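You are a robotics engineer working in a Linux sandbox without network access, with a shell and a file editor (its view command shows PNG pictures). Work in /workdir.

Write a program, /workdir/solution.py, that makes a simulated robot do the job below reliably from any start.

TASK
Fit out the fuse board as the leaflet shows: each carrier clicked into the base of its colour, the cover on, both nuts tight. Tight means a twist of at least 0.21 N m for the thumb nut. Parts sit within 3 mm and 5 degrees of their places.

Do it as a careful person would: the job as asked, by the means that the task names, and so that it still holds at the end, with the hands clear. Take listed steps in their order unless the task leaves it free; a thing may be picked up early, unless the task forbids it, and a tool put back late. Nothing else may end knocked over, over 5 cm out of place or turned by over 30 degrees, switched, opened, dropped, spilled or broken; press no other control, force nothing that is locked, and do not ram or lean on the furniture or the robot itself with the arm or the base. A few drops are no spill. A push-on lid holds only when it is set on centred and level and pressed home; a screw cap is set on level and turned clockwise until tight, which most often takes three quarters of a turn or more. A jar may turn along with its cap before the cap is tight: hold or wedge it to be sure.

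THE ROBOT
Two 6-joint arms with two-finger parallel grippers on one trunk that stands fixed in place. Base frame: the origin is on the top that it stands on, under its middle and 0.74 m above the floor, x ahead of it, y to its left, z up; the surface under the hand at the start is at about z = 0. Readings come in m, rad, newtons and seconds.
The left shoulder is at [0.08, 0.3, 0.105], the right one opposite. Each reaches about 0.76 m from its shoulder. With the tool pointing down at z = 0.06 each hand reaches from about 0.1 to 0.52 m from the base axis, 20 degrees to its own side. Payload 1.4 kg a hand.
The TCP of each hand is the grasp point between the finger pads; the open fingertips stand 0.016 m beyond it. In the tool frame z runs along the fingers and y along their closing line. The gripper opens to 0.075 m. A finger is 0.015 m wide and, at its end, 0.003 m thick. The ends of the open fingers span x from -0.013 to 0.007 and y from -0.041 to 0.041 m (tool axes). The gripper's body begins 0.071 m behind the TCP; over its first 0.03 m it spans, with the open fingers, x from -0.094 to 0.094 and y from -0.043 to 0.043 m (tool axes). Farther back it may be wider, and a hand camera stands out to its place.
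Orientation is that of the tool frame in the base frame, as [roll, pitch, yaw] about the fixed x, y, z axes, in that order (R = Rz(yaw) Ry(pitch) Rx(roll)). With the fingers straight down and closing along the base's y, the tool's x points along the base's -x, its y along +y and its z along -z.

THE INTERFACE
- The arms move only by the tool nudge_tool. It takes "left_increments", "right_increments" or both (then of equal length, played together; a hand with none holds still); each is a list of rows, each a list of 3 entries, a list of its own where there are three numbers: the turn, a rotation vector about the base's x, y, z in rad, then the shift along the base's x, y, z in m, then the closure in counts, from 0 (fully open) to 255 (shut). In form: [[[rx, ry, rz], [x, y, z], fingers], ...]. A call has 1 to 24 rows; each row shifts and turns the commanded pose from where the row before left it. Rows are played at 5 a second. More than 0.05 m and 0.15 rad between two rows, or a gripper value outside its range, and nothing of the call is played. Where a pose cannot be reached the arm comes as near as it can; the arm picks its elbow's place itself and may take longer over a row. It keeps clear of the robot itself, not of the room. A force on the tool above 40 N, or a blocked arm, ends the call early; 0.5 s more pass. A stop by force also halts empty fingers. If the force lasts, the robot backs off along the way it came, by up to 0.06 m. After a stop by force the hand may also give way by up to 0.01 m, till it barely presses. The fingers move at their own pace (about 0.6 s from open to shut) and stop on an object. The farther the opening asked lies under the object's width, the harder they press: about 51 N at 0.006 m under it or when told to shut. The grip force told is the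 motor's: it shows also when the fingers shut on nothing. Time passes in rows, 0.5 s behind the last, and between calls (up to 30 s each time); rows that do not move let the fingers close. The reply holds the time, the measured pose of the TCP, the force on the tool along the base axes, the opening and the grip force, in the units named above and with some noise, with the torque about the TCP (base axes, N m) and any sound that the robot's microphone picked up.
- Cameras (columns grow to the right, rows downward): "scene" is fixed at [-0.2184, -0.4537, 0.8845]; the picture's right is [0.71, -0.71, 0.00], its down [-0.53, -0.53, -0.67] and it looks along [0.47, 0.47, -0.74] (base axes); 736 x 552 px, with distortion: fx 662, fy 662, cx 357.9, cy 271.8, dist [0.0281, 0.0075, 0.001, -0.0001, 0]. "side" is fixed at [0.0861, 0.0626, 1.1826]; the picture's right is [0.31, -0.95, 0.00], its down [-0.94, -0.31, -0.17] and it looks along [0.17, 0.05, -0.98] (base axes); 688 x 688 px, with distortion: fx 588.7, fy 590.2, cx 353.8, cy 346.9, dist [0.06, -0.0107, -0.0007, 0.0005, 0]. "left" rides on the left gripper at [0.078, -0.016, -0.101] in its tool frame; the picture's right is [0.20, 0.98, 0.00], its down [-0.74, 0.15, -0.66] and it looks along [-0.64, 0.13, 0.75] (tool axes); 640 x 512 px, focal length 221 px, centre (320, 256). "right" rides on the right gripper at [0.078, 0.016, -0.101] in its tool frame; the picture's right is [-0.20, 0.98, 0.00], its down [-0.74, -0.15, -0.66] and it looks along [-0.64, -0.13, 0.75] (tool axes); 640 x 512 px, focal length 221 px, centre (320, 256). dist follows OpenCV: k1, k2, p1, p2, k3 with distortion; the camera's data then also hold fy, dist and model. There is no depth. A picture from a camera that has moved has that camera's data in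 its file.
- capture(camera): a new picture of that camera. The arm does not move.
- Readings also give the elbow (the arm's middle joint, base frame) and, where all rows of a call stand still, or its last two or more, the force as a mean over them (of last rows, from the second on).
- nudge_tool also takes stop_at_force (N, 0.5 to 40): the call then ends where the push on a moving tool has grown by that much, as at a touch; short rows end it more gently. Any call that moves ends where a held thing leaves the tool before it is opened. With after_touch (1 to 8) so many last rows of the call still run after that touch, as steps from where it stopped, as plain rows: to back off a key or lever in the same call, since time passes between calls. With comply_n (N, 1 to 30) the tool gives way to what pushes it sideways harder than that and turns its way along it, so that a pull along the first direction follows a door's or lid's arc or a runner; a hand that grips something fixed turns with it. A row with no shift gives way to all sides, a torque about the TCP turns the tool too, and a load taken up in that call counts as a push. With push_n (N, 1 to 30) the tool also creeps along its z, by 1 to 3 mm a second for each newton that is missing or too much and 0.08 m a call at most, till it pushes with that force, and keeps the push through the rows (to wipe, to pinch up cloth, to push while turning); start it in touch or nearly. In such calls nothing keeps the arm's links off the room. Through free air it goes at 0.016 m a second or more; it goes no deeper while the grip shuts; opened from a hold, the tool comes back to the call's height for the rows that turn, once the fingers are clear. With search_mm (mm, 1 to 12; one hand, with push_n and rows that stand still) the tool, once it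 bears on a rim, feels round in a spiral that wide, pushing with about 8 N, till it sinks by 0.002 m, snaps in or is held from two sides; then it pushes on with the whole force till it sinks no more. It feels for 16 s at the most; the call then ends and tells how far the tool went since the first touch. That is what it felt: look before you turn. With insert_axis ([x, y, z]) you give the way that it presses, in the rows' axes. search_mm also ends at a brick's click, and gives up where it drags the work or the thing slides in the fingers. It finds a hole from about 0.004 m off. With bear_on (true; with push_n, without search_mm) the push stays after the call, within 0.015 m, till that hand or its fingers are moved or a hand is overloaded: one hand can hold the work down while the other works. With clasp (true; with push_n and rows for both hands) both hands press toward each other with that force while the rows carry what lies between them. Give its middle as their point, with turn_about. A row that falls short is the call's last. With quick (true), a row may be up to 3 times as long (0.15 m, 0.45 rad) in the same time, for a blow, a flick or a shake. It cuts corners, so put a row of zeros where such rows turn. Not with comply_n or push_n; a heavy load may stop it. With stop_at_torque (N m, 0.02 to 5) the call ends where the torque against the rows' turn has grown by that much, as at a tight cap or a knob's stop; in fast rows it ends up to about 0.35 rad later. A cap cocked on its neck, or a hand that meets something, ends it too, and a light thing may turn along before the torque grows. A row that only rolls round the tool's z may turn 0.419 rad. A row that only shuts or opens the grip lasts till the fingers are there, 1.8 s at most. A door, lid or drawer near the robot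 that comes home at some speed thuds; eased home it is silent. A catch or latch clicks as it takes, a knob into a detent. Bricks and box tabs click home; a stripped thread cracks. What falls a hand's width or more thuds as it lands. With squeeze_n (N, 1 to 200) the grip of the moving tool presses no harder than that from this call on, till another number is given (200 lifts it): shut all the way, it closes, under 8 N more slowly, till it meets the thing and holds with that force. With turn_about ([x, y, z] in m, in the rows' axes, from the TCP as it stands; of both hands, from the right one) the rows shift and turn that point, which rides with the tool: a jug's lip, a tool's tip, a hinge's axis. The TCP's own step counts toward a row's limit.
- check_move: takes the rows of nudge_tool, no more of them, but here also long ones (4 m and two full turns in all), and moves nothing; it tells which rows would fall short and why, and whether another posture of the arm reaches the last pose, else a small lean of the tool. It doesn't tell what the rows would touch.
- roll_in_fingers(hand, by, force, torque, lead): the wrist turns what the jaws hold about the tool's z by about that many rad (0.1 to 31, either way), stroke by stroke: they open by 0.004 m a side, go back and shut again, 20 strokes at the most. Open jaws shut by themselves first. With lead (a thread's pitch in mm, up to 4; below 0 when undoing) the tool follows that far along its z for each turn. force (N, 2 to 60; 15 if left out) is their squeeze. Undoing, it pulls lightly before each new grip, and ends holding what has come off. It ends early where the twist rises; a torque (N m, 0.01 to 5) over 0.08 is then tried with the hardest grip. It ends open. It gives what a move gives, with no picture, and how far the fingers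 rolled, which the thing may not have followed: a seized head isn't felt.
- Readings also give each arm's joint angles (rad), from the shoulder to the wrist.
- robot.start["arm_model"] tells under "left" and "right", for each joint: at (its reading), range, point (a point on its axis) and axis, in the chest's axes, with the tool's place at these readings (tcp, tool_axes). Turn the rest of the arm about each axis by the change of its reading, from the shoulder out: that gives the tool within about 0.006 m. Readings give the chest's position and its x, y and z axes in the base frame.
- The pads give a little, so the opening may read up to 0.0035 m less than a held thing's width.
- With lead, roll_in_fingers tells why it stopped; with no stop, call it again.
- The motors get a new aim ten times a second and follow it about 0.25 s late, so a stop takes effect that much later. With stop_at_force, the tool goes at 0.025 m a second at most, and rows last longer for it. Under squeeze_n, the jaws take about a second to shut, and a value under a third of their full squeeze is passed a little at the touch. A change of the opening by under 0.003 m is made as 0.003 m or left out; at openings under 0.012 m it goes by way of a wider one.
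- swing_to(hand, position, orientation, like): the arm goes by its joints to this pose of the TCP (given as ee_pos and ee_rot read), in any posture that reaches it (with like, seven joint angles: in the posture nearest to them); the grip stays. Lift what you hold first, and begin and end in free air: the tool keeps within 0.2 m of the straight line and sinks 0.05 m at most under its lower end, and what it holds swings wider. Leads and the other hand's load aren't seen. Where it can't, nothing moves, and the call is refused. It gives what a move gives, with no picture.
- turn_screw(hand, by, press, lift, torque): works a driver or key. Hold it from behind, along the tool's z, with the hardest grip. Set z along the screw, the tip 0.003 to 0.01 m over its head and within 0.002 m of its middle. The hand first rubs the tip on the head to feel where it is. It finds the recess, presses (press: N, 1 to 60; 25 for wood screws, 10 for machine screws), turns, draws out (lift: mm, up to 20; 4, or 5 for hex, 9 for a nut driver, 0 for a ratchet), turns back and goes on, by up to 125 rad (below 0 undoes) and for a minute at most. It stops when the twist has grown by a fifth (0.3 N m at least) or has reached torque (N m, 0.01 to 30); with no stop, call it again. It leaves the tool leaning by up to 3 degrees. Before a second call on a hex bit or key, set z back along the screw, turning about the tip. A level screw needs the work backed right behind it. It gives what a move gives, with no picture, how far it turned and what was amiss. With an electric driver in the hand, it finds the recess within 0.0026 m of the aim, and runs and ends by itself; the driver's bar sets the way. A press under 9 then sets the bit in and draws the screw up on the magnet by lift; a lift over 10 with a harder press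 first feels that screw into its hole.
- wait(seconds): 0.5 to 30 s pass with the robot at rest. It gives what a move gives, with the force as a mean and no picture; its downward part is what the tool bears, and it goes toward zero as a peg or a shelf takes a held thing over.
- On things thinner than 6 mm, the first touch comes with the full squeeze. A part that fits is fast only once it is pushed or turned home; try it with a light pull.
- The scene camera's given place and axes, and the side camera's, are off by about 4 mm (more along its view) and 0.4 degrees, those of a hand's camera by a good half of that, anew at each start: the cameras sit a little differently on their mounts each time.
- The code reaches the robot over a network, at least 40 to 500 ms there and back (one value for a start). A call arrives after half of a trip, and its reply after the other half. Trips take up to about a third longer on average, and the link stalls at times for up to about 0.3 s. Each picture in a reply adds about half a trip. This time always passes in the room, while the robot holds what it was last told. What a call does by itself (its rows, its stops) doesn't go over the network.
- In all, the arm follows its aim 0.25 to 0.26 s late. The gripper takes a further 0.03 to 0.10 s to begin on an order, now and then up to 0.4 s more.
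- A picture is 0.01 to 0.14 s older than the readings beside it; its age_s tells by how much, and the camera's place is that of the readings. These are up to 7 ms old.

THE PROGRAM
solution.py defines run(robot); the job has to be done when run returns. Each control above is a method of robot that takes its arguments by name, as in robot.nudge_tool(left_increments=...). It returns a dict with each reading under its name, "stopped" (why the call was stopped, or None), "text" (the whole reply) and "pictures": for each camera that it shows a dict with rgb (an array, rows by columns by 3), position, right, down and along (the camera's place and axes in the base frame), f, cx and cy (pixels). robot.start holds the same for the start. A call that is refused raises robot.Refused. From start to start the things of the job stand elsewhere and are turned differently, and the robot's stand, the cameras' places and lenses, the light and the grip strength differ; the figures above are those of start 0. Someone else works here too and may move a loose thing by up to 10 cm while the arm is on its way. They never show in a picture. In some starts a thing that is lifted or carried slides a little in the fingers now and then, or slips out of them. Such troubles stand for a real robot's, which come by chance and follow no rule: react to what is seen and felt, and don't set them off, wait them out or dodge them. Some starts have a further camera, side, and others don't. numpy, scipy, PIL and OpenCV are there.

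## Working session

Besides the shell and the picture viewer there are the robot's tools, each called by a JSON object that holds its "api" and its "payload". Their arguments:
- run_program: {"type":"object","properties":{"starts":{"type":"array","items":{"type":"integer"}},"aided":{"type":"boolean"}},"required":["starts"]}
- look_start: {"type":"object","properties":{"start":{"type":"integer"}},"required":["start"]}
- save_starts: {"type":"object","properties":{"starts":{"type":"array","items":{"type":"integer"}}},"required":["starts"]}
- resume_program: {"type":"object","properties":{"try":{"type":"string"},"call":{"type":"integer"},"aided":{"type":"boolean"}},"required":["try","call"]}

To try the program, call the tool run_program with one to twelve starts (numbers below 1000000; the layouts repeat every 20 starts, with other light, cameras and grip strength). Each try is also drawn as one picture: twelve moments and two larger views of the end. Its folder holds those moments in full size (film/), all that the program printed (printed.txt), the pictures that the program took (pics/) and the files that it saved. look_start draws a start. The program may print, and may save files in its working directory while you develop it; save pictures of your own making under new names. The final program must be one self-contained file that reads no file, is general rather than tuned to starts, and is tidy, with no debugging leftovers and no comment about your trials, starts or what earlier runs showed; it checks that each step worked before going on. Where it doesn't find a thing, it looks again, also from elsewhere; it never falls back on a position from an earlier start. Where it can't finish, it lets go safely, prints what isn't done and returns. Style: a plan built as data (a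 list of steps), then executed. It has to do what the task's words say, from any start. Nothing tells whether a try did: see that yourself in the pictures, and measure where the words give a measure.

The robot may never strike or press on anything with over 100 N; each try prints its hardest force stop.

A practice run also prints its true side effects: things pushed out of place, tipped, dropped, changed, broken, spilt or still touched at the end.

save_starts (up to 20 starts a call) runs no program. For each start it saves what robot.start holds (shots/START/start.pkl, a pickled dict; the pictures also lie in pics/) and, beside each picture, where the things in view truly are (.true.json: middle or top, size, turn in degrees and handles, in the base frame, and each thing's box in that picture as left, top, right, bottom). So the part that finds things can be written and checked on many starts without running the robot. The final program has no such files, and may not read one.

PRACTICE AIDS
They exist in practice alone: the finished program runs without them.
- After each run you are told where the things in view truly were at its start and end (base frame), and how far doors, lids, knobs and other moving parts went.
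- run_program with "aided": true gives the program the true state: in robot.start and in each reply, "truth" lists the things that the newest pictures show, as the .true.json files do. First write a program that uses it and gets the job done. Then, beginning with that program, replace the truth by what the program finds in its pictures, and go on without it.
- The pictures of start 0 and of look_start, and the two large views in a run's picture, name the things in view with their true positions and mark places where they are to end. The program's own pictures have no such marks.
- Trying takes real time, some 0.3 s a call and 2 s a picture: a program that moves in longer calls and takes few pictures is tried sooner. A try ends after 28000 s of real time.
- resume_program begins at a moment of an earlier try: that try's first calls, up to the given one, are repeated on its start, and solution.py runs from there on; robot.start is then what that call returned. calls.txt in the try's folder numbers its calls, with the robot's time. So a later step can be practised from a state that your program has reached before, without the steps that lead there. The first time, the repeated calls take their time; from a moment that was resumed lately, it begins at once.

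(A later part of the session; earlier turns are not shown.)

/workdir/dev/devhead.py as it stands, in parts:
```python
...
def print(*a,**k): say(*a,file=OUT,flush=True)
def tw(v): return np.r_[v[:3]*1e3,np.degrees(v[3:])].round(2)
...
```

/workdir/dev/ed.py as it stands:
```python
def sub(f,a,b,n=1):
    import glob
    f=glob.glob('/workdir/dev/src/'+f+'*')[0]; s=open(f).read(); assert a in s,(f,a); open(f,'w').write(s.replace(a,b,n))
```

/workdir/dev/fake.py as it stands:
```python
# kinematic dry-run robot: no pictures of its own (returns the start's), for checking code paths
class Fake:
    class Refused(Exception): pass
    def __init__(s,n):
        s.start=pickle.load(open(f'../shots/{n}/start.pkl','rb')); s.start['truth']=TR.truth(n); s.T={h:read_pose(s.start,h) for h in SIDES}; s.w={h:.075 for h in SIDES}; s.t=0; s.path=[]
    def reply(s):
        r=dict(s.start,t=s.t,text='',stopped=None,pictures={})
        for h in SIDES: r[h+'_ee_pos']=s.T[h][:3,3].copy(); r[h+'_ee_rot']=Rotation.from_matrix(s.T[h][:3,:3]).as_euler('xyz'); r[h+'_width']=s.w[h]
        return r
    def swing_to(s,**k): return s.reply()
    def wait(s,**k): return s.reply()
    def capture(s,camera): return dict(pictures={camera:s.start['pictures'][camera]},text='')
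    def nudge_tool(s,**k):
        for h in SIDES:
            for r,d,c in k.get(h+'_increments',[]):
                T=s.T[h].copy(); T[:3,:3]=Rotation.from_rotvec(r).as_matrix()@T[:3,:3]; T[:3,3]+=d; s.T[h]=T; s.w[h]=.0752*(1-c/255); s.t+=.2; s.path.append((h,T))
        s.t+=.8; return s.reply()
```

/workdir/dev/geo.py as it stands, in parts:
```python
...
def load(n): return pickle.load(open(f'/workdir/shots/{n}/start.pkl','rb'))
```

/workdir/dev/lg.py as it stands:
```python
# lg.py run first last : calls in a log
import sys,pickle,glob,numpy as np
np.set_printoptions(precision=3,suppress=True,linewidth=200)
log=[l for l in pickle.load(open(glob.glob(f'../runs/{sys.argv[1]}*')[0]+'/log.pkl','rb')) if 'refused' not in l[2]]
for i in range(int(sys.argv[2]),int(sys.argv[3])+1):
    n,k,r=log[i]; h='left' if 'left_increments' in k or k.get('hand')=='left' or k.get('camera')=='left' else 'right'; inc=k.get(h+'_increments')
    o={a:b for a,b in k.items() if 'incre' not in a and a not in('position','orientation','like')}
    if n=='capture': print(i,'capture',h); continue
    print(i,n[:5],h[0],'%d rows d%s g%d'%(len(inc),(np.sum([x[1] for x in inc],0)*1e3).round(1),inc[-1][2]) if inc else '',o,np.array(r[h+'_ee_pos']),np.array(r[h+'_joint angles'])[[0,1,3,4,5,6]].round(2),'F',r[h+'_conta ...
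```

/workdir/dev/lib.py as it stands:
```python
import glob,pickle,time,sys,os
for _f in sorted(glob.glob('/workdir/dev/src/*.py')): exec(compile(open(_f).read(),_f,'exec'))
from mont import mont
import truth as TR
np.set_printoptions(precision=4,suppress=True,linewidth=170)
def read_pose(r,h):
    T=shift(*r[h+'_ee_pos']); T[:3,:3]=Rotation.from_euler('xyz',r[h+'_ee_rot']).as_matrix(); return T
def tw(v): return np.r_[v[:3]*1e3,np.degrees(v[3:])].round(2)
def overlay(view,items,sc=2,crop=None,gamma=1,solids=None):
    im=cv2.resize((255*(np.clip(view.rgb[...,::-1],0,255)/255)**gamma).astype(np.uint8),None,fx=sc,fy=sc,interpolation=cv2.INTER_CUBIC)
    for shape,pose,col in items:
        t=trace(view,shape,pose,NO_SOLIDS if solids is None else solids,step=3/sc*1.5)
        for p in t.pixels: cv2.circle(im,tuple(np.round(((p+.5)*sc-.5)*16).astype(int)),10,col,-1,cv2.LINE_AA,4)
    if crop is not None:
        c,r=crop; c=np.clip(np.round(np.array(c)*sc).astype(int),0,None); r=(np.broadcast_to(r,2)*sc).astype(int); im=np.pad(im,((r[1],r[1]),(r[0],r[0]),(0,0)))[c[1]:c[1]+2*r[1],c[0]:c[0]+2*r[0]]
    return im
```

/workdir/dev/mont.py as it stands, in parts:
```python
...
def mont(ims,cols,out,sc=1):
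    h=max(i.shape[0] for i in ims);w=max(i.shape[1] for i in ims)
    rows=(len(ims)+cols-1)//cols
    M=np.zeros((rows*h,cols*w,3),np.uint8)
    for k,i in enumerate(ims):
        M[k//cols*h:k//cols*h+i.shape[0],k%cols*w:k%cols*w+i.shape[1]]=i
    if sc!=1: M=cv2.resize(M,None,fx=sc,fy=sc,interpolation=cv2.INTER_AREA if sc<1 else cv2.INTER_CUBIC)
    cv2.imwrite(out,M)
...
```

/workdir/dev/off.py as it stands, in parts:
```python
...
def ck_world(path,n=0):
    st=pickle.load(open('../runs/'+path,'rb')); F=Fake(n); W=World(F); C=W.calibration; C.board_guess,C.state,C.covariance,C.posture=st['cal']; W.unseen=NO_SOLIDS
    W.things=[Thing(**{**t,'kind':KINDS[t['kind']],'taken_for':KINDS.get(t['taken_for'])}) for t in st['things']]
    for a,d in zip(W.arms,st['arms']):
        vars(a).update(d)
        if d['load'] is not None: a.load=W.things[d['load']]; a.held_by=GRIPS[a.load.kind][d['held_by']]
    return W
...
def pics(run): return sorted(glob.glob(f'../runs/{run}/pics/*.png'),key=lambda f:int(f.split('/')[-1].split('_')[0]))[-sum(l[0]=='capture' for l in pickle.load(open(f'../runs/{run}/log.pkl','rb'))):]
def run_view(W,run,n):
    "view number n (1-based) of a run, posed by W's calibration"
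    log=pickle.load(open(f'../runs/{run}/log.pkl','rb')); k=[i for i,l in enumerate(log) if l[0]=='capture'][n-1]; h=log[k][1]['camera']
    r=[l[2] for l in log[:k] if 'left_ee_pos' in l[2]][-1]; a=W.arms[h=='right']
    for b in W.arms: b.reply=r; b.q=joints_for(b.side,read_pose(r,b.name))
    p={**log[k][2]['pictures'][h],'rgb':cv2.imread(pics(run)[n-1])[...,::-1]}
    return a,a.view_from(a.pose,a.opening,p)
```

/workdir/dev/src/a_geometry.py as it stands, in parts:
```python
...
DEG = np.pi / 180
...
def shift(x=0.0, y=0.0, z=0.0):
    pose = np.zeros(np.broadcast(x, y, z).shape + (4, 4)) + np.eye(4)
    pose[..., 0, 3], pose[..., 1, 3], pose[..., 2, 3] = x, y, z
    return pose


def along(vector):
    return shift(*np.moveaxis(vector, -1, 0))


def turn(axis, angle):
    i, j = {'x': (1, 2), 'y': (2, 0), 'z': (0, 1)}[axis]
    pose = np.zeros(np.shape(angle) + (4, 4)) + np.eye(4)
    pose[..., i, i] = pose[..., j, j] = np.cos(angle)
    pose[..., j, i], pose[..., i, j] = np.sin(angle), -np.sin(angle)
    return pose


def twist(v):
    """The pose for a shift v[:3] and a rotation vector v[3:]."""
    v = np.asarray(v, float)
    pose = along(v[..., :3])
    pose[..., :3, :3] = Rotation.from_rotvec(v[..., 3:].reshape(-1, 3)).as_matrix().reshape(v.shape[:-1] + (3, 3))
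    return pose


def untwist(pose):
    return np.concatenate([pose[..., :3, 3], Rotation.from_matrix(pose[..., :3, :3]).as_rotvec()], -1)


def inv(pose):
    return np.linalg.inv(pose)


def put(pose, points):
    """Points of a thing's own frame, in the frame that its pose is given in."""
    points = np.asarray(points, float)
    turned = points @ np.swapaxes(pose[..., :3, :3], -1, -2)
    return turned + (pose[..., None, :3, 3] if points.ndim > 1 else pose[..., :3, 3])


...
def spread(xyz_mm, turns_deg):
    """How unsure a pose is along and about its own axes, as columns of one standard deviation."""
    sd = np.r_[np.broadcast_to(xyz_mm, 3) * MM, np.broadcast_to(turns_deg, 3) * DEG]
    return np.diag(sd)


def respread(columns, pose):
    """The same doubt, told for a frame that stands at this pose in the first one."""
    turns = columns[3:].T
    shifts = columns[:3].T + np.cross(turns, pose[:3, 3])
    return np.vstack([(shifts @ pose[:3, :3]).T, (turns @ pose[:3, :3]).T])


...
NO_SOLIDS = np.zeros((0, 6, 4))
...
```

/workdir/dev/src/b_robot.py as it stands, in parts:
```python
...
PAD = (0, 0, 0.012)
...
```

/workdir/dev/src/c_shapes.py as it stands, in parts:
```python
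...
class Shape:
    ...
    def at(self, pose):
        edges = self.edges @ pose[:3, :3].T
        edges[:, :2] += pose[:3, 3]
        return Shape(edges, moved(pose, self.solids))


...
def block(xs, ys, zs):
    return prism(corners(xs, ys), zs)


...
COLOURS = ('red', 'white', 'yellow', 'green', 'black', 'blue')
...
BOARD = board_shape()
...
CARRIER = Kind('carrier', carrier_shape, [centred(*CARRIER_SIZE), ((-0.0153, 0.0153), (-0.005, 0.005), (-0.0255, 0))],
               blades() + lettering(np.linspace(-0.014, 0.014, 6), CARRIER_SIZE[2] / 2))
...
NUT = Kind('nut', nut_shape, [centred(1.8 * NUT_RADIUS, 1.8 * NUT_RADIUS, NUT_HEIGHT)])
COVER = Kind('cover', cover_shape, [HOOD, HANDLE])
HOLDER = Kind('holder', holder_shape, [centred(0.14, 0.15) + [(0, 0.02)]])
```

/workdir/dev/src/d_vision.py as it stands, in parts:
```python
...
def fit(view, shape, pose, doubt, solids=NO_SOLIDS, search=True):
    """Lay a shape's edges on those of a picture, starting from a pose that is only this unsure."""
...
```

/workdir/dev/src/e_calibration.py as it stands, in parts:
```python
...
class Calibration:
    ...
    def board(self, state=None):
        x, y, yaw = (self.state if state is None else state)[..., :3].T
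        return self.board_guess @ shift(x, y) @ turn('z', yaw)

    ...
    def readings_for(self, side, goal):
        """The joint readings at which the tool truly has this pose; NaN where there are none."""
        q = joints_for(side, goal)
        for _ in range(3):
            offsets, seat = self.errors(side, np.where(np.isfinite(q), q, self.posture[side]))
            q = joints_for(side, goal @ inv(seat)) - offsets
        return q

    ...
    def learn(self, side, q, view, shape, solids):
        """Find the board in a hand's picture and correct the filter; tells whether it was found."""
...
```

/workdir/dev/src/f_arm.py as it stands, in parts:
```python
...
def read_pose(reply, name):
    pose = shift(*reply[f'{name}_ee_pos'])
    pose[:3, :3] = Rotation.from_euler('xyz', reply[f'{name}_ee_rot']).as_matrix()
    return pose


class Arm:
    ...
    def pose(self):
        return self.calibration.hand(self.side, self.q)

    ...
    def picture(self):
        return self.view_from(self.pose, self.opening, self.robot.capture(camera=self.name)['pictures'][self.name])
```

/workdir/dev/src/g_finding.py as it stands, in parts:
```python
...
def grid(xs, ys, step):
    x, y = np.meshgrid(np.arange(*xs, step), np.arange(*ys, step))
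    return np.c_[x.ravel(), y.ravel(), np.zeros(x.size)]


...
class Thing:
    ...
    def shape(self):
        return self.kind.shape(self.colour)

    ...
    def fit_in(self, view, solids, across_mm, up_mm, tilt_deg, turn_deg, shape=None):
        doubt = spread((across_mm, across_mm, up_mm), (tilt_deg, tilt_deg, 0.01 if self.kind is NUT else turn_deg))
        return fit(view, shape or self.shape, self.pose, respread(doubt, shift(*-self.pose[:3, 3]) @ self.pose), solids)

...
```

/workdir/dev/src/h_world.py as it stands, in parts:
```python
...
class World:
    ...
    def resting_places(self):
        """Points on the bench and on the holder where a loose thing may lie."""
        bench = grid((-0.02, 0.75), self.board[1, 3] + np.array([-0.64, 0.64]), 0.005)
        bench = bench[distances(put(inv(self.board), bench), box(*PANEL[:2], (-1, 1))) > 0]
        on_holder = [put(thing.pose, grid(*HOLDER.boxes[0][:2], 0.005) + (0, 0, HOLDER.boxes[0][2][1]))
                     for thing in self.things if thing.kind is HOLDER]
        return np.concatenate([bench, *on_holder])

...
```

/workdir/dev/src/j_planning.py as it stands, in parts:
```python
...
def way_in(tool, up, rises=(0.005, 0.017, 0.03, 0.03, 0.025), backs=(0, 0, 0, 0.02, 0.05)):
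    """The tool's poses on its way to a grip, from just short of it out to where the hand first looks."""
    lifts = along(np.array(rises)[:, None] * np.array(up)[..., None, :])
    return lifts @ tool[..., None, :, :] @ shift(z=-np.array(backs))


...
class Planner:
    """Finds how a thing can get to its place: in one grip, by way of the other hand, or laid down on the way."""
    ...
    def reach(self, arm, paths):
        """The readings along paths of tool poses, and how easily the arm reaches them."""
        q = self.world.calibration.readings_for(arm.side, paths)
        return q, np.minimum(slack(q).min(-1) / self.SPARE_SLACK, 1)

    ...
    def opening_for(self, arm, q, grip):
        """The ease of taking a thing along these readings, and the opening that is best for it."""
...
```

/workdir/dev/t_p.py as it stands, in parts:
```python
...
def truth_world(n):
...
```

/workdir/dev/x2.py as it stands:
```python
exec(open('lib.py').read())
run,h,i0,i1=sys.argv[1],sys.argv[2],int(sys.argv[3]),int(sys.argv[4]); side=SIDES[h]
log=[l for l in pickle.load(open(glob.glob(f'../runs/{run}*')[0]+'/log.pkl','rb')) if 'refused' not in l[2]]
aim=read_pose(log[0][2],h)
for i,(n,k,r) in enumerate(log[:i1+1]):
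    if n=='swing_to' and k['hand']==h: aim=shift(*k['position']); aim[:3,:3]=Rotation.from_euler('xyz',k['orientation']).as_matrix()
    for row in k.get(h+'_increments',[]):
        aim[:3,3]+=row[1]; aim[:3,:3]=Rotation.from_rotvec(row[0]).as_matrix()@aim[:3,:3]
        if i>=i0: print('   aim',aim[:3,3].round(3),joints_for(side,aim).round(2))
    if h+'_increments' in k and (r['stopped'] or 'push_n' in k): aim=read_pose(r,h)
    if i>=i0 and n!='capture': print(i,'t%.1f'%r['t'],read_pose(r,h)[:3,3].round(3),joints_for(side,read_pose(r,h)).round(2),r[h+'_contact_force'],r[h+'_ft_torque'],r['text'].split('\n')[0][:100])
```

View /workdir/dev/o.png

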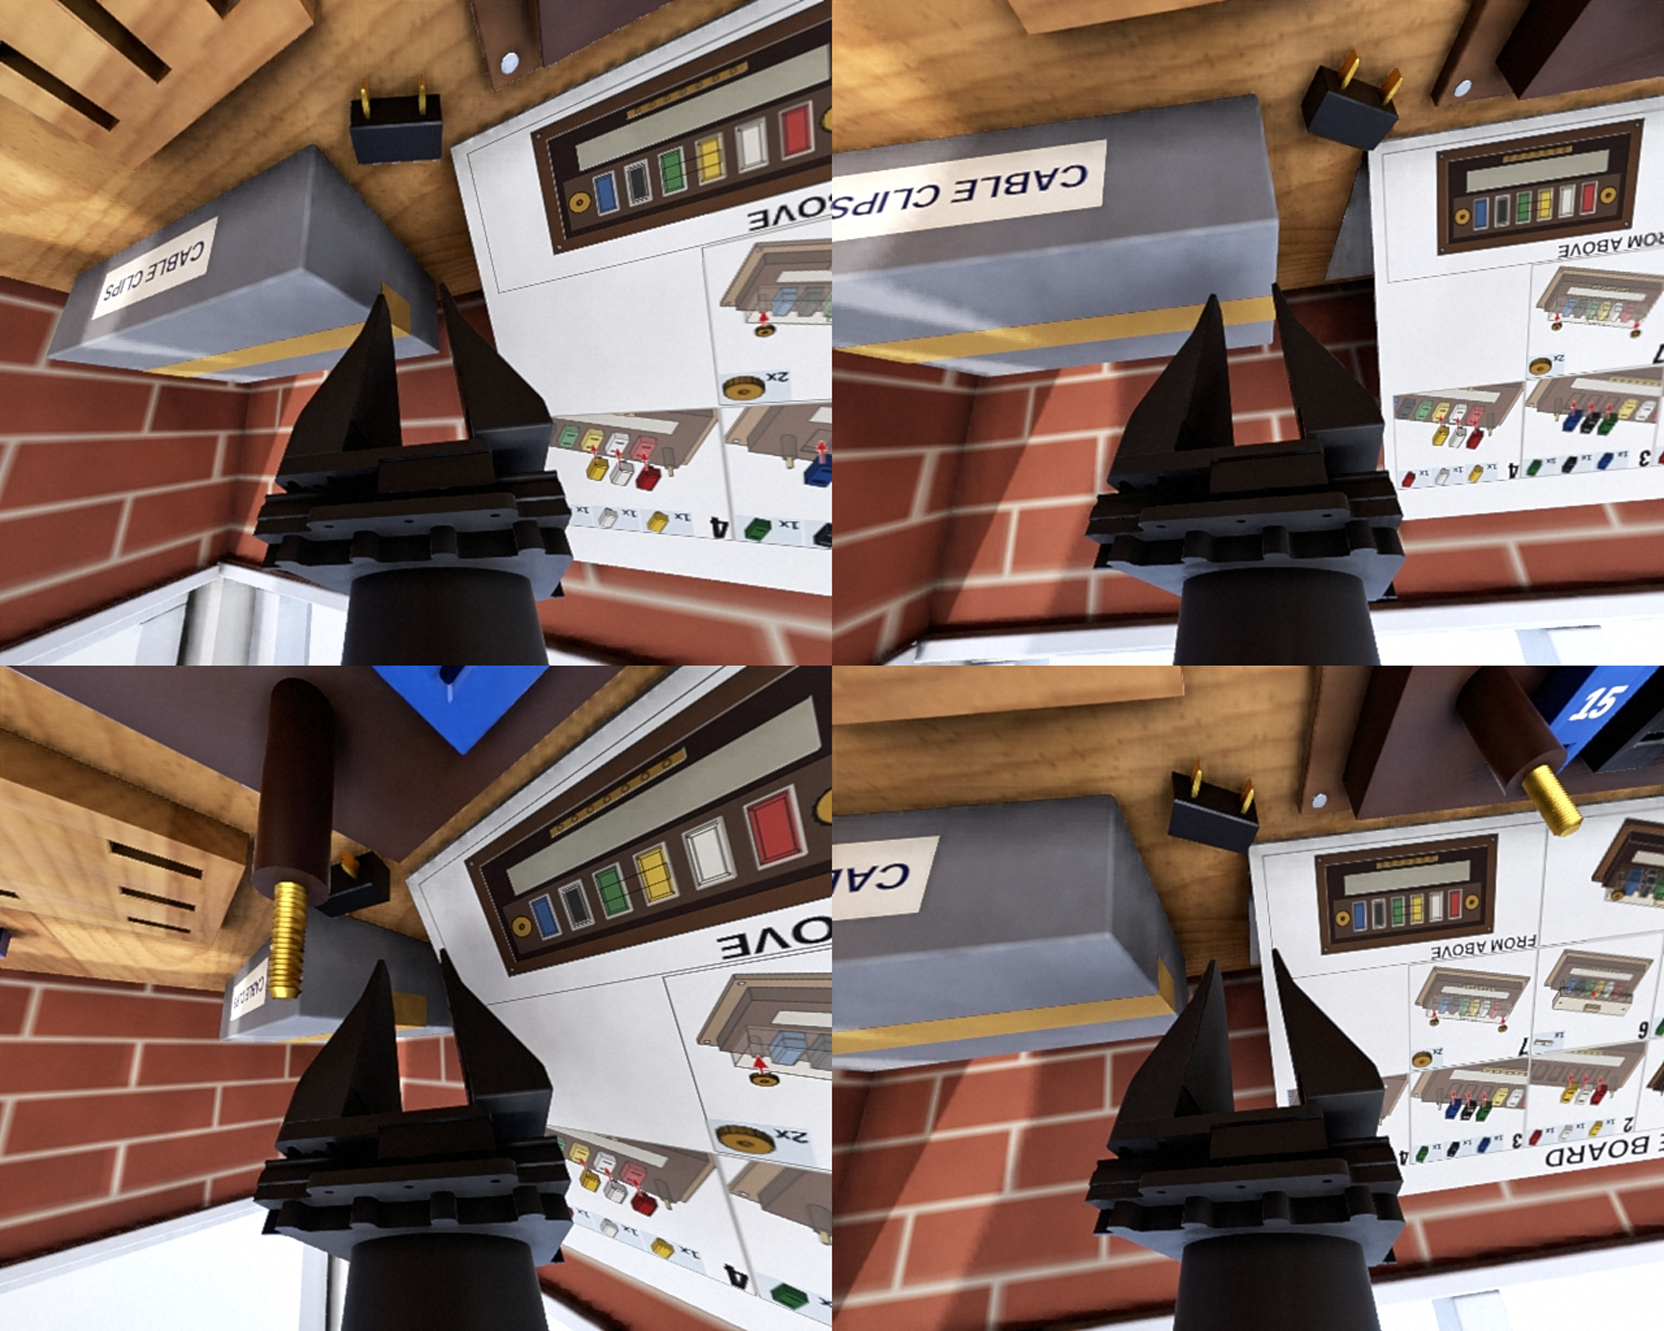

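```bash
cd /workdir/dev && python - <<'EOF'
from ed import sub
sub('h_','''    def resting_places(self):
        """Points on the bench and on the holder where a loose thing may lie."""''','''    def resting_places(self, supports):
        """Points on the bench and on these things where a loose thing may lie."""''')
sub('h_','''        on_holder = [put(thing.pose, grid(*HOLDER.boxes[0][:2], 0.005) + (0, 0, HOLDER.boxes[0][2][1]))
                     for thing in self.things if thing.kind is HOLDER]
        return np.concatenate([bench, *on_holder])''','''        tops = [put(thing.pose, grid(xs, ys, 0.005) + (0, 0, zs[1])) for thing in supports for xs, ys, zs in thing.kind.boxes[:1]]
        return np.concatenate([bench, *tops])''')
sub('h_','''            places = self.resting_places()
''','''            places = self.resting_places([thing for thing in self.things if thing.kind is HOLDER and thing not in sought])
''')
EOF
(python t_p.py 13 0 1  > tp1.txt & python t_p.py 2 3 4 5 > tp2.txt; wait); cat tp1.txt tp2.txt; ls *.py | tr '\n' ' '
```

```text
13 104s le12:0.86>30@41,-2,14[0/1] re6:0.73>36@29,-7,7[0/1] re12:0.79_le-6:0.86>18@36,3,14[0/1] re12:0.78_le12:0.92>18@41,-2,14[0/1] re36:0.17_le18:0.87>18@40,7,12[0/1] re12:0.78_le36:0.86>18@36,2,13[0/1] rs48:0.76_rs30:0.86 rs36:0.80 rs18:0.97 ?? ??
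0 91s re30:0.88>18@41,-7,14[0/1] re12:0.92>18@40,-10,11[0/1] re30:0.87>24@41,-7,14[0/1] le6:0.79>36@29,11,9[0/1] re12:0.79>30@40,-10,11[0/1] lx12:0.78_le36:0.85>24@36,3,12[0/1] ls36:0.80 rs6:0.94_ls18:0.97 rs18:0.55 ?? ??
1 55s re6:0.90>18@34,-12,8[0/1] re18:0.77>18@37,-11,10[0/1] re-12:0.59>18@37,0,12[0/1] re30:0.88>18@41,-7,14[0/1] re30:0.87>24@41,-7,14[0/1] rx24:0.74_re12:0.86>30@40,-10,11[0/1] ls30:0.86 rs12:0.96_ls18:0.97 rs30:0.86 ?? ??
2 114s le12:0.78>30@36,12,9[0/1] re42:0.81>24@27,5,10[0/1] re42:0.79>30@27,5,10[0/1] re0:0.72>36@41,-1,20[0/1] re-24:0.21>42@35,-4,22[0/1] re12:0.78_le12:0.92>18@36,4,12[0/1] ls0:0.73_rs30:0.86 ls30:0.86 rs18:0.97 ?? ??
3 84s re30:0.82>30@26,-3,6[0/1] re6:0.73>36@29,-7,7[0/1] re12:0.78_le12:0.92>18@39,4,10[0/1] re12:0.79_le-6:0.86>18@36,3,14[0/1] re12:0.78_le0:0.88>18@36,3,14[0/1] rs18:0.97 rs60:0.73_rs30:0.86 ls42:0.59 rs12:0.56 ?? ??
4 54s re12:0.92>18@37,-15,10[0/1] re0:0.84>12@37,0,12[0/1] re6:0.80>24@32,-7,12[0/1] re-6:0.86>18@31,-8,13[0/1] le12:0.91>24@29,11,9[0/1] le18:0.83>18@41,-2,14[0/1] ls30:0.86 ls18:0.97 rs18:0.97 ?? ??
5 68s re12:0.81>24@34,-12,8[0/1] re0:0.88>18@37,0,12[0/1] re48:0.83>18@32,-13,16[0/1] le18:0.83>24@37,13,13[0/1] re0:0.71>36@41,-1,20[0/1] le12:0.92>18@29,10,9[0/1] ls36:0.80 ls42:0.59 rs18:0.97 ?? ??
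cal1.py cal2.py cal3.py cal4.py cal5.py cal6.py cal7.py cal8.py cev.py cref.py cref2.py crop.py cv0.py cv1.py data.py devhead.py ds.py e1.py e2.py e3.py e4.py ed.py ef.py fake.py fing.py fm.py fm2.py fr.py geo.py ho.py kin.py kin0.py lg.py lib.py mont.py nb.py nb2.py nb3.py nb4.py nb5.py nb6.py nb7.py nd.py nv.py off.py p1.py p2.py p3.py phead.py plt.py pv.py s1.py s2.py s3.py s4.py s5.py s5h.py sfm.py spy.py sv.py t.py t_b.py t_big.py t_c.py t_c2.py t_cal.py t_cal2.py t_col.py t_col2.py t_col3.py t_d.py t_fr.py t_fr2.py t_fr3.py t_fr4.py t_geo.py t_geo2.py t_geo3.py t_h.py t_h2.py t_h3.py t_h4.py t_k.py t_kin.py t_n.py t_p.py t_r.py t_v.py t_w.py tr.py truth.py tt.py x1.py x2.py x3.py xhead.py 
```

```bash
cd /workdir/dev && cat > x4.py <<'EOF'
exec(open('off.py').read())
W=ck_world('036_start233/ck_633.pkl'); ims=[]
t=[t for t in W.things if t.loose and t.colour=='black'][0]
for n in (156,157,159,161):
    a,v=run_view(W,'036_start233',n)
    ok=W.calibration.learn(a.side,a.q,v,BOARD,NO_SOLIDS)
    f=t.fit_in(v,NO_SOLIDS,6,6,2,5); print(n,ok,f.support,(inv(W.board)@f.pose)[:3,3])
    ims.append(overlay(v,[(block((.04,.3),(-.63,-.278),(0,.092)),W.board,(0,0,255)),(BOARD,W.board,(0,255,0)),(t.shape,f.pose,(255,255,0))],1.5,((320,170),(320,170))))
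mont(ims,2,'o.png',1)
EOF
python x4.py
```

```text
156 False 0.7619550413475517 [ 0.0605 -0.2334  0.0123]
157 False 0.7580019729302544 [ 0.0582 -0.2352  0.0148]
159 False 0.7683306304459944 [ 0.0595 -0.2333  0.012 ]
161 False 0.7315274797471606 [ 0.0896 -0.2375  0.0442]
```

View /workdir/dev/o.png

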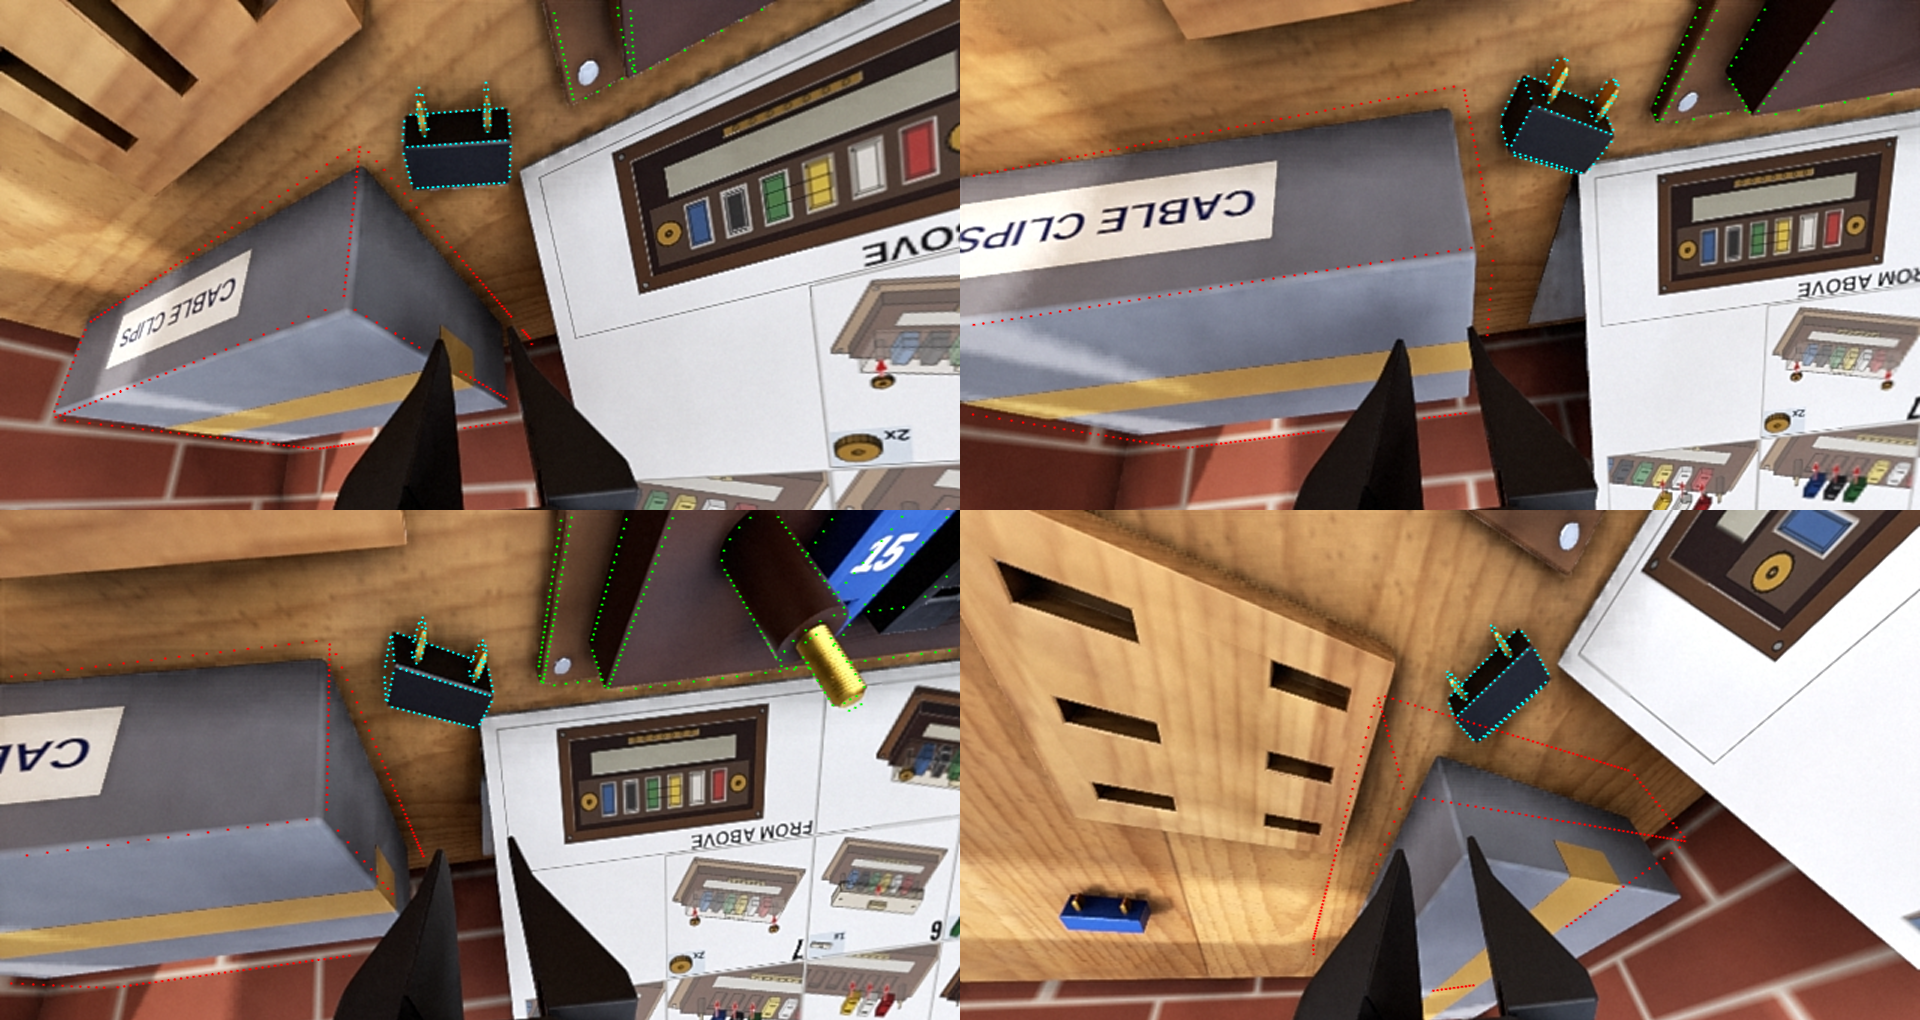

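```bash
cd /workdir/dev && cat > x5.py <<'EOF'
exec(open('off.py').read())
W=ck_world('036_start233/ck_633.pkl')
log=pickle.load(open(f'../runs/036_start233/log.pkl','rb')); caps=[i for i,l in enumerate(log) if l[0]=='capture']
t=[t for t in W.things if t.loose and t.colour=='black'][0]
for n in range(155,168):
    W=ck_world('036_start233/ck_602.pkl')
    a,v=run_view(W,'036_start233',n); k=caps[n-1]; r=log[k-1][2]
    f=t.fit_in(v,NO_SOLIDS,12,12,2,5)
    print(n,k,a.name,a.q.round(2),'cam read',np.array(v.picture['position']).round(3),(read_pose(r,a.name)@a.mount)[:3,3].round(3),v.pose[:3,3].round(3),'age',v.picture.get('age_s'),'%.2f'%f.support,(inv(W.board)@f.pose)[:3,3].round(3),len(log[k-1][1].get(a.name+'_increments',[])),r[a.name+'_contact_force'])
EOF
python x5.py
```

```text
155 602 right [0.42 0.65 1.03 1.18 0.18 0.36] cam read [ 0.376 -0.108  0.174] [ 0.375 -0.108  0.175] [ 0.383 -0.086  0.171] age 0.018 0.58 [ 0.063 -0.233  0.011] 5 [-2.8, -2.0, -1.6]
156 605 right [-0.01  0.73  0.89  1.13  0.21  0.21] cam read [ 0.452 -0.275  0.169] [ 0.451 -0.275  0.171] [ 0.47  -0.257  0.168] age 0.021 0.76 [ 0.061 -0.234  0.012] 6 [5.4, 0.6, 3.0]
157 608 right [-0.22  0.72  0.87  1.15 -0.14 -0.28] cam read [ 0.433 -0.391  0.18 ] [ 0.431 -0.391  0.182] [ 0.453 -0.379  0.179] age 0.021 0.76 [ 0.058 -0.236  0.014] 5 [-1.1, 0.7, 0.6]
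158 612 right [0.17 0.79 0.94 1.14 0.56 0.73] cam read [ 0.476 -0.18   0.116] [ 0.476 -0.18   0.117] [ 0.492 -0.158  0.117] age 0.028 0.63 [ 0.061 -0.231  0.012] 3 [-5.0, -1.3, -0.3]
159 615 right [-0.07  0.63  1.08  1.01 -0.13 -0.2 ] cam read [ 0.431 -0.326  0.164] [ 0.429 -0.326  0.166] [ 0.449 -0.311  0.163] age 0.045 0.77 [ 0.059 -0.234  0.011] 13 [4.8, -0.9, 0.4]
160 617 right [0.08 0.91 0.59 1.34 0.51 1.05] cam read [ 0.534 -0.192  0.152] [ 0.534 -0.192  0.153] [ 0.55  -0.17   0.158] age 0.043 0.77 [ 0.064 -0.23   0.013] 15 [-0.8, -0.7, 1.3]
161 620 right [-0.15  0.72  0.77  1.38  0.15  0.79] cam read [ 0.471 -0.272  0.213] [ 0.472 -0.272  0.216] [ 0.489 -0.257  0.216] age 0.047 0.73 [ 0.09  -0.238  0.044] 4 [-3.5, 1.0, -2.7]
162 623 right [0.08 0.42 1.53 0.44 0.22 0.12] cam read [ 0.446 -0.251  0.124] [ 0.444 -0.251  0.125] [ 0.462 -0.232  0.129] age 0.022 0.76 [ 0.06  -0.231  0.01 ] 6 [3.5, 0.4, 1.5]
163 625 right [-0.03  0.2   1.98  0.16 -0.05 -0.08] cam read [ 0.382 -0.299  0.087] [ 0.38  -0.299  0.088] [ 0.4   -0.284  0.093] age 0.042 0.81 [ 0.059 -0.233  0.009] 7 [3.9, 0.9, 0.3]
164 628 right [-0.13  0.68  0.88  1.23 -0.25 -0.71] cam read [ 0.436 -0.4    0.193] [ 0.434 -0.4    0.195] [ 0.456 -0.386  0.193] age 0.045 0.78 [ 0.059 -0.235  0.014] 10 [-5.1, 1.6, -3.0]
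165 631 right [-0.    0.77  0.82  1.17  0.13 -0.23] cam read [ 0.448 -0.32   0.176] [ 0.446 -0.32   0.177] [ 0.465 -0.303  0.173] age 0.042 0.74 [ 0.062 -0.235  0.012] 3 [1.0, 0.2, 0.7]
166 635 right [-0.05  0.81  0.75  1.2  -0.07  0.29] cam read [ 0.464 -0.262  0.181] [ 0.464 -0.262  0.183] [ 0.48  -0.245  0.181] age 0.028 0.76 [ 0.064 -0.233  0.012] 8 [-8.0, 0.6, -3.7]
167 638 right [0.16 0.68 1.12 1.16 0.66 1.12] cam read [ 0.484 -0.177  0.113] [ 0.484 -0.177  0.115] [ 0.501 -0.155  0.119] age 0.047 0.76 [ 0.06  -0.228  0.013] 5 [5.5, 1.5, 1.1]
```

```bash
cd /workdir/dev && python lg.py 036_start233 615 623; python x2.py 036_start233 right 618 619 | tail -12; ls ../runs/036_start233/pics | sed -n '325,340p' | tr '\n' ' '; cat > x6.py <<'EOF'
exec(open('off.py').read())
W=ck_world('036_start233/ck_602.pkl')
t=[t for t in W.things if t.loose and t.colour=='black'][0]; t.pose[:3,3]=put(W.board,(.06,-.233,.011))
a,v=run_view(W,'036_start233',161); print(pics('036_start233')[160])
sh=block((.055,.3),(-.63,-.285),(0,.09))+BOARD+t.shape.at(inv(W.board)@t.pose)+HOLDER.shape('dark').at(shift(-.072,-.303)@turn('z',-91*DEG))
best=max([fit(v,sh,W.board@twist(respread(spread(10,4),inv(a.pose)@W.board)@np.random.randn(6)),respread(spread(6,3),inv(a.pose)@W.board)) for k in range(40)],key=lambda f:f.support)
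print(best.support,tw(untwist(inv(a.pose)@W.board@inv(best.pose)@a.pose)))
true=W.board@inv(best.pose)@a.pose; print(a.q,W.calibration.readings_for(a.side,true))
EOF
python x6.py
```

```text
615 capture right
616 nudge r 15 rows d[34.6 19.1 -8.9] g164 {} [ 0.581 -0.305  0.11 ] [0.08 0.92 0.58 1.35 2.08 1.05] F [-0.8, -0.7, 1.3] w27.0 
617 capture right
618 nudge r 3 rows d[-25.8 -13.5  43.5] g164 {} [ 0.555 -0.318  0.136] [0.03 0.86 0.55 1.46 1.97 0.99] F [6.1, 0.5, 1.8] w27.0 
619 nudge r 4 rows d[-31.4 -45.2  -7.8] g164 {} [ 0.525 -0.364  0.14 ] [-0.15  0.72  0.77  1.38  1.72  0.79] F [-3.5, 1.0, -2.7] w27.0 
620 capture right
621 nudge r 8 rows d[26.2 55.2  2.4] g164 {} [ 0.549 -0.309  0.136] [0.02 0.47 1.27 0.81 1.78 0.35] F [4.4, 0.6, 1.7] w27.0 
622 nudge r 6 rows d[ 19.2  20.1 -26.3] g164 {} [ 0.567 -0.29   0.108] [0.08 0.42 1.53 0.44 1.79 0.12] F [3.5, 0.4, 1.5] w27.0 
623 capture right
   aim [ 0.574 -0.312  0.12 ] [0.06 0.91 0.55 1.39 0.47 1.03]
   aim [ 0.561 -0.318  0.138] [0.03 0.89 0.49 1.47 0.41 0.99]
   aim [ 0.555 -0.321  0.145] [0.02 0.89 0.46 1.51 0.39 0.98]
618 t1226.0 [ 0.555 -0.318  0.136] [0.03 0.86 0.55 1.46 0.4  0.99] [6.1, 0.5, 1.8] [-0.06, -0.04, -0.02] t: 1226.0
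   aim [ 0.551 -0.326  0.138] [-0.    0.84  0.58  1.45  0.35  0.95]
   aim [ 0.54  -0.343  0.137] [-0.07  0.8   0.64  1.43  0.27  0.88]
   aim [ 0.528 -0.359  0.137] [-0.13  0.77  0.7   1.42  0.18  0.81]
   aim [ 0.523 -0.366  0.137] [-0.15  0.75  0.73  1.42  0.15  0.78]
619 t1227.3 [ 0.525 -0.364  0.14 ] [-0.15  0.72  0.77  1.38  0.15  0.79] [-3.5, 1.0, -2.7] [-0.02, -0.07, -0.07] t: 1227.3
649_right.json 649_right.png 658_right.json 658_right.png 661_right.json 661_right.png 664_right.json 664_right.png 668_right.json 668_right.png 672_right.json 672_right.png 674_right.json 674_right.png 677_right.json 677_right.png ../runs/036_start233/pics/677_right.png
0.6393013639070472 [ 23.95 -16.49  17.38   3.51   3.33  -1.18]
[-0.1478  0.7215  0.7687  1.3796  0.1534  0.7882] [-0.1397  0.6873  0.921   1.3483  0.1568  0.7876]
```

```bash
cd /workdir/dev && cat ../runs/036_start233/pics/677_right.json; echo; cat ../runs/036_start233/pics/674_right.json; echo; sed -n '618,626p' ../runs/036_start233/calls.txt | cut -c1-150; cat >> x6.py <<'EOF'
print(v.picture['position'],v.picture['along'])
mont([overlay(v,[(sh,best.pose,(0,0,255))],1.5),overlay(v,[(sh,W.board,(0,255,0))],1.5)],2,'o.png',1)
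EOF
python x6.py
```

```text
{"position": [0.471, -0.272, 0.213], "right": [0.9009, 0.4118, 0.1369], "down": [0.1244, -0.5474, 0.8276], "along": [0.4158, -0.7286, -0.5444], "f": 221.0, "cx": 320.0, "cy": 256.0, "age_s": 0.047}
{"position": [0.5341, -0.1919, 0.1524], "right": [0.9263, 0.3484, 0.1431], "down": [-0.0299, -0.3108, 0.95], "along": [0.3755, -0.8843, -0.2775], "f": 221.0, "cx": 320.0, "cy": 256.0, "age_s": 0.043}
618 1226.0 s nudge_tool
619 1227.3 s nudge_tool
620 1227.4 s capture
621 1233.5 s nudge_tool
622 1235.3 s nudge_tool
623 1235.3 s capture
624 1240.5 s nudge_tool
625 1240.6 s capture
626 1247.7 s nudge_tool
../runs/036_start233/pics/677_right.png
0.640330362505205 [ 23.94 -16.49  17.37   3.51   3.34  -1.18]
[-0.1478  0.7215  0.7687  1.3796  0.1534  0.7882] [-0.1398  0.6875  0.9205  1.3487  0.1567  0.7875]
[ 0.471 -0.272  0.213] [ 0.4158 -0.7286 -0.5444]
```

View /workdir/dev/o.png

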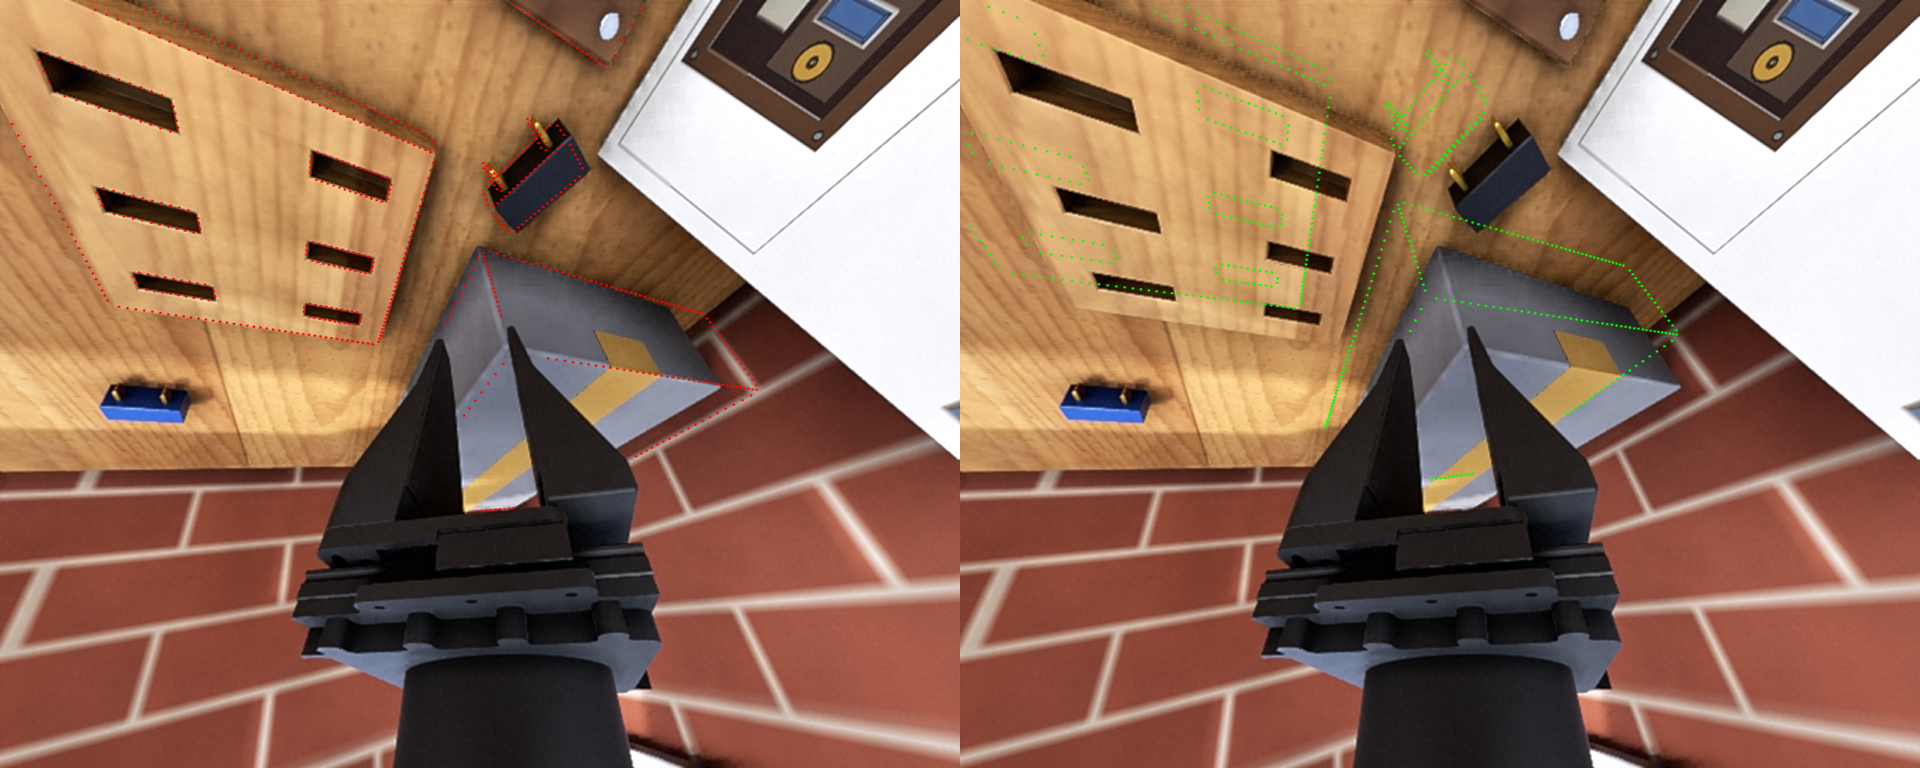

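```bash
cd /workdir/dev && cat > x7.py <<'EOF'
exec(open('t_p.py').read())
for n,col in ((13,'black'),(2,'black'),(16,'green'),(10,'green')):
  W=truth_world(n); t=[t for t in W.things if t.kind is CARRIER and t.colour==col][0]
  W.things=[o for o in W.things if o is t or o.kind in(NUT,COVER,HOLDER) or o.kind is CARRIER and COLOURS.index(o.colour)>COLOURS.index(col)]
  P=Planner(W,t); print(n,t.pose[:3,3])
  for depth in (.0175,.012):
   for lean in (0,-10,10):
    best=(-9,)
    for g in P.grips:
      if t.pose[2,:3]@g.up>.6 and g.width>.04:
        tool=along((.0175-depth)*g.up)@g.tool; c=put(tool,PAD); ax=g.face[:3,0]
        tool=along(c)@twist(np.r_[0,0,0,ax*lean*DEG])@along(-c)@tool
        for a in W.arms:
          q,r=P.reach(a,t.pose@way_in(tool,g.up))
          if r>0:
            e,o=P.opening_for(a,q,g); best=max(best,(round(min(r,e),2),round(r,2),round(g.pitch/DEG),a.name,o))
    print('  ',depth,lean,best)
EOF
python x7.py
```

```text
13 [ 0.5452 -0.3319  0.011 ]
   0.0175 0 (np.float64(0.18), np.float64(1.0), 36, 'right', np.float64(0.058800000000000005))
   0.0175 -10 (np.float64(0.61), np.float64(1.0), 30, 'right', np.float64(0.058800000000000005))
   0.0175 10 (np.float64(0.0), np.float64(1.0), 60, 'right', np.float64(0.0698))
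   0.012 0 (np.float64(0.2), np.float64(1.0), 36, 'right', np.float64(0.058800000000000005))
   0.012 -10 (np.float64(0.69), np.float64(1.0), 36, 'right', np.float64(0.0698))
   0.012 10 (np.float64(0.0), np.float64(1.0), 60, 'right', np.float64(0.0698))
2 [ 0.1667 -0.2787  0.011 ]
   0.0175 0 (np.float64(0.24), np.float64(0.43), -24, 'right', np.float64(0.0698))
   0.0175 -10 (np.float64(0.22), np.float64(0.22), -30, 'right', np.float64(0.058800000000000005))
   0.0175 10 (np.float64(0.35), np.float64(0.35), -24, 'right', np.float64(0.0698))
   0.012 0 (np.float64(0.27), np.float64(0.32), -24, 'right', np.float64(0.0698))
   0.012 -10 (np.float64(0.11), np.float64(0.11), -30, 'right', np.float64(0.0698))
   0.012 10 (np.float64(0.24), np.float64(0.24), -24, 'right', np.float64(0.0698))
16 [ 0.5598 -0.2794  0.011 ]
   0.0175 0 (np.float64(0.3), np.float64(1.0), 36, 'right', np.float64(0.058800000000000005))
   0.0175 -10 (np.float64(0.61), np.float64(1.0), 42, 'right', np.float64(0.058800000000000005))
   0.0175 10 (np.float64(0.0), np.float64(1.0), 60, 'right', np.float64(0.0698))
   0.012 0 (np.float64(0.32), np.float64(1.0), 36, 'right', np.float64(0.058800000000000005))
   0.012 -10 (np.float64(0.83), np.float64(1.0), 36, 'right', np.float64(0.0638))
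   0.012 10 (np.float64(0.0), np.float64(1.0), 60, 'right', np.float64(0.0698))
10 [ 0.3396 -0.3814  0.011 ]
   0.0175 0 (np.float64(1.0), np.float64(1.0), 30, 'right', np.float64(0.0698))
   0.0175 -10 (np.float64(0.61), np.float64(1.0), 24, 'right', np.float64(0.058800000000000005))
   0.0175 10 (np.float64(0.61), np.float64(1.0), 24, 'right', np.float64(0.058800000000000005))
   0.012 0 (np.float64(1.0), np.float64(1.0), 30, 'right', np.float64(0.0698))
   0.012 -10 (np.float64(1.0), np.float64(1.0), 24, 'right', np.float64(0.0698))
   0.012 10 (np.float64(1.0), np.float64(1.0), 24, 'right', np.float64(0.0698))
```

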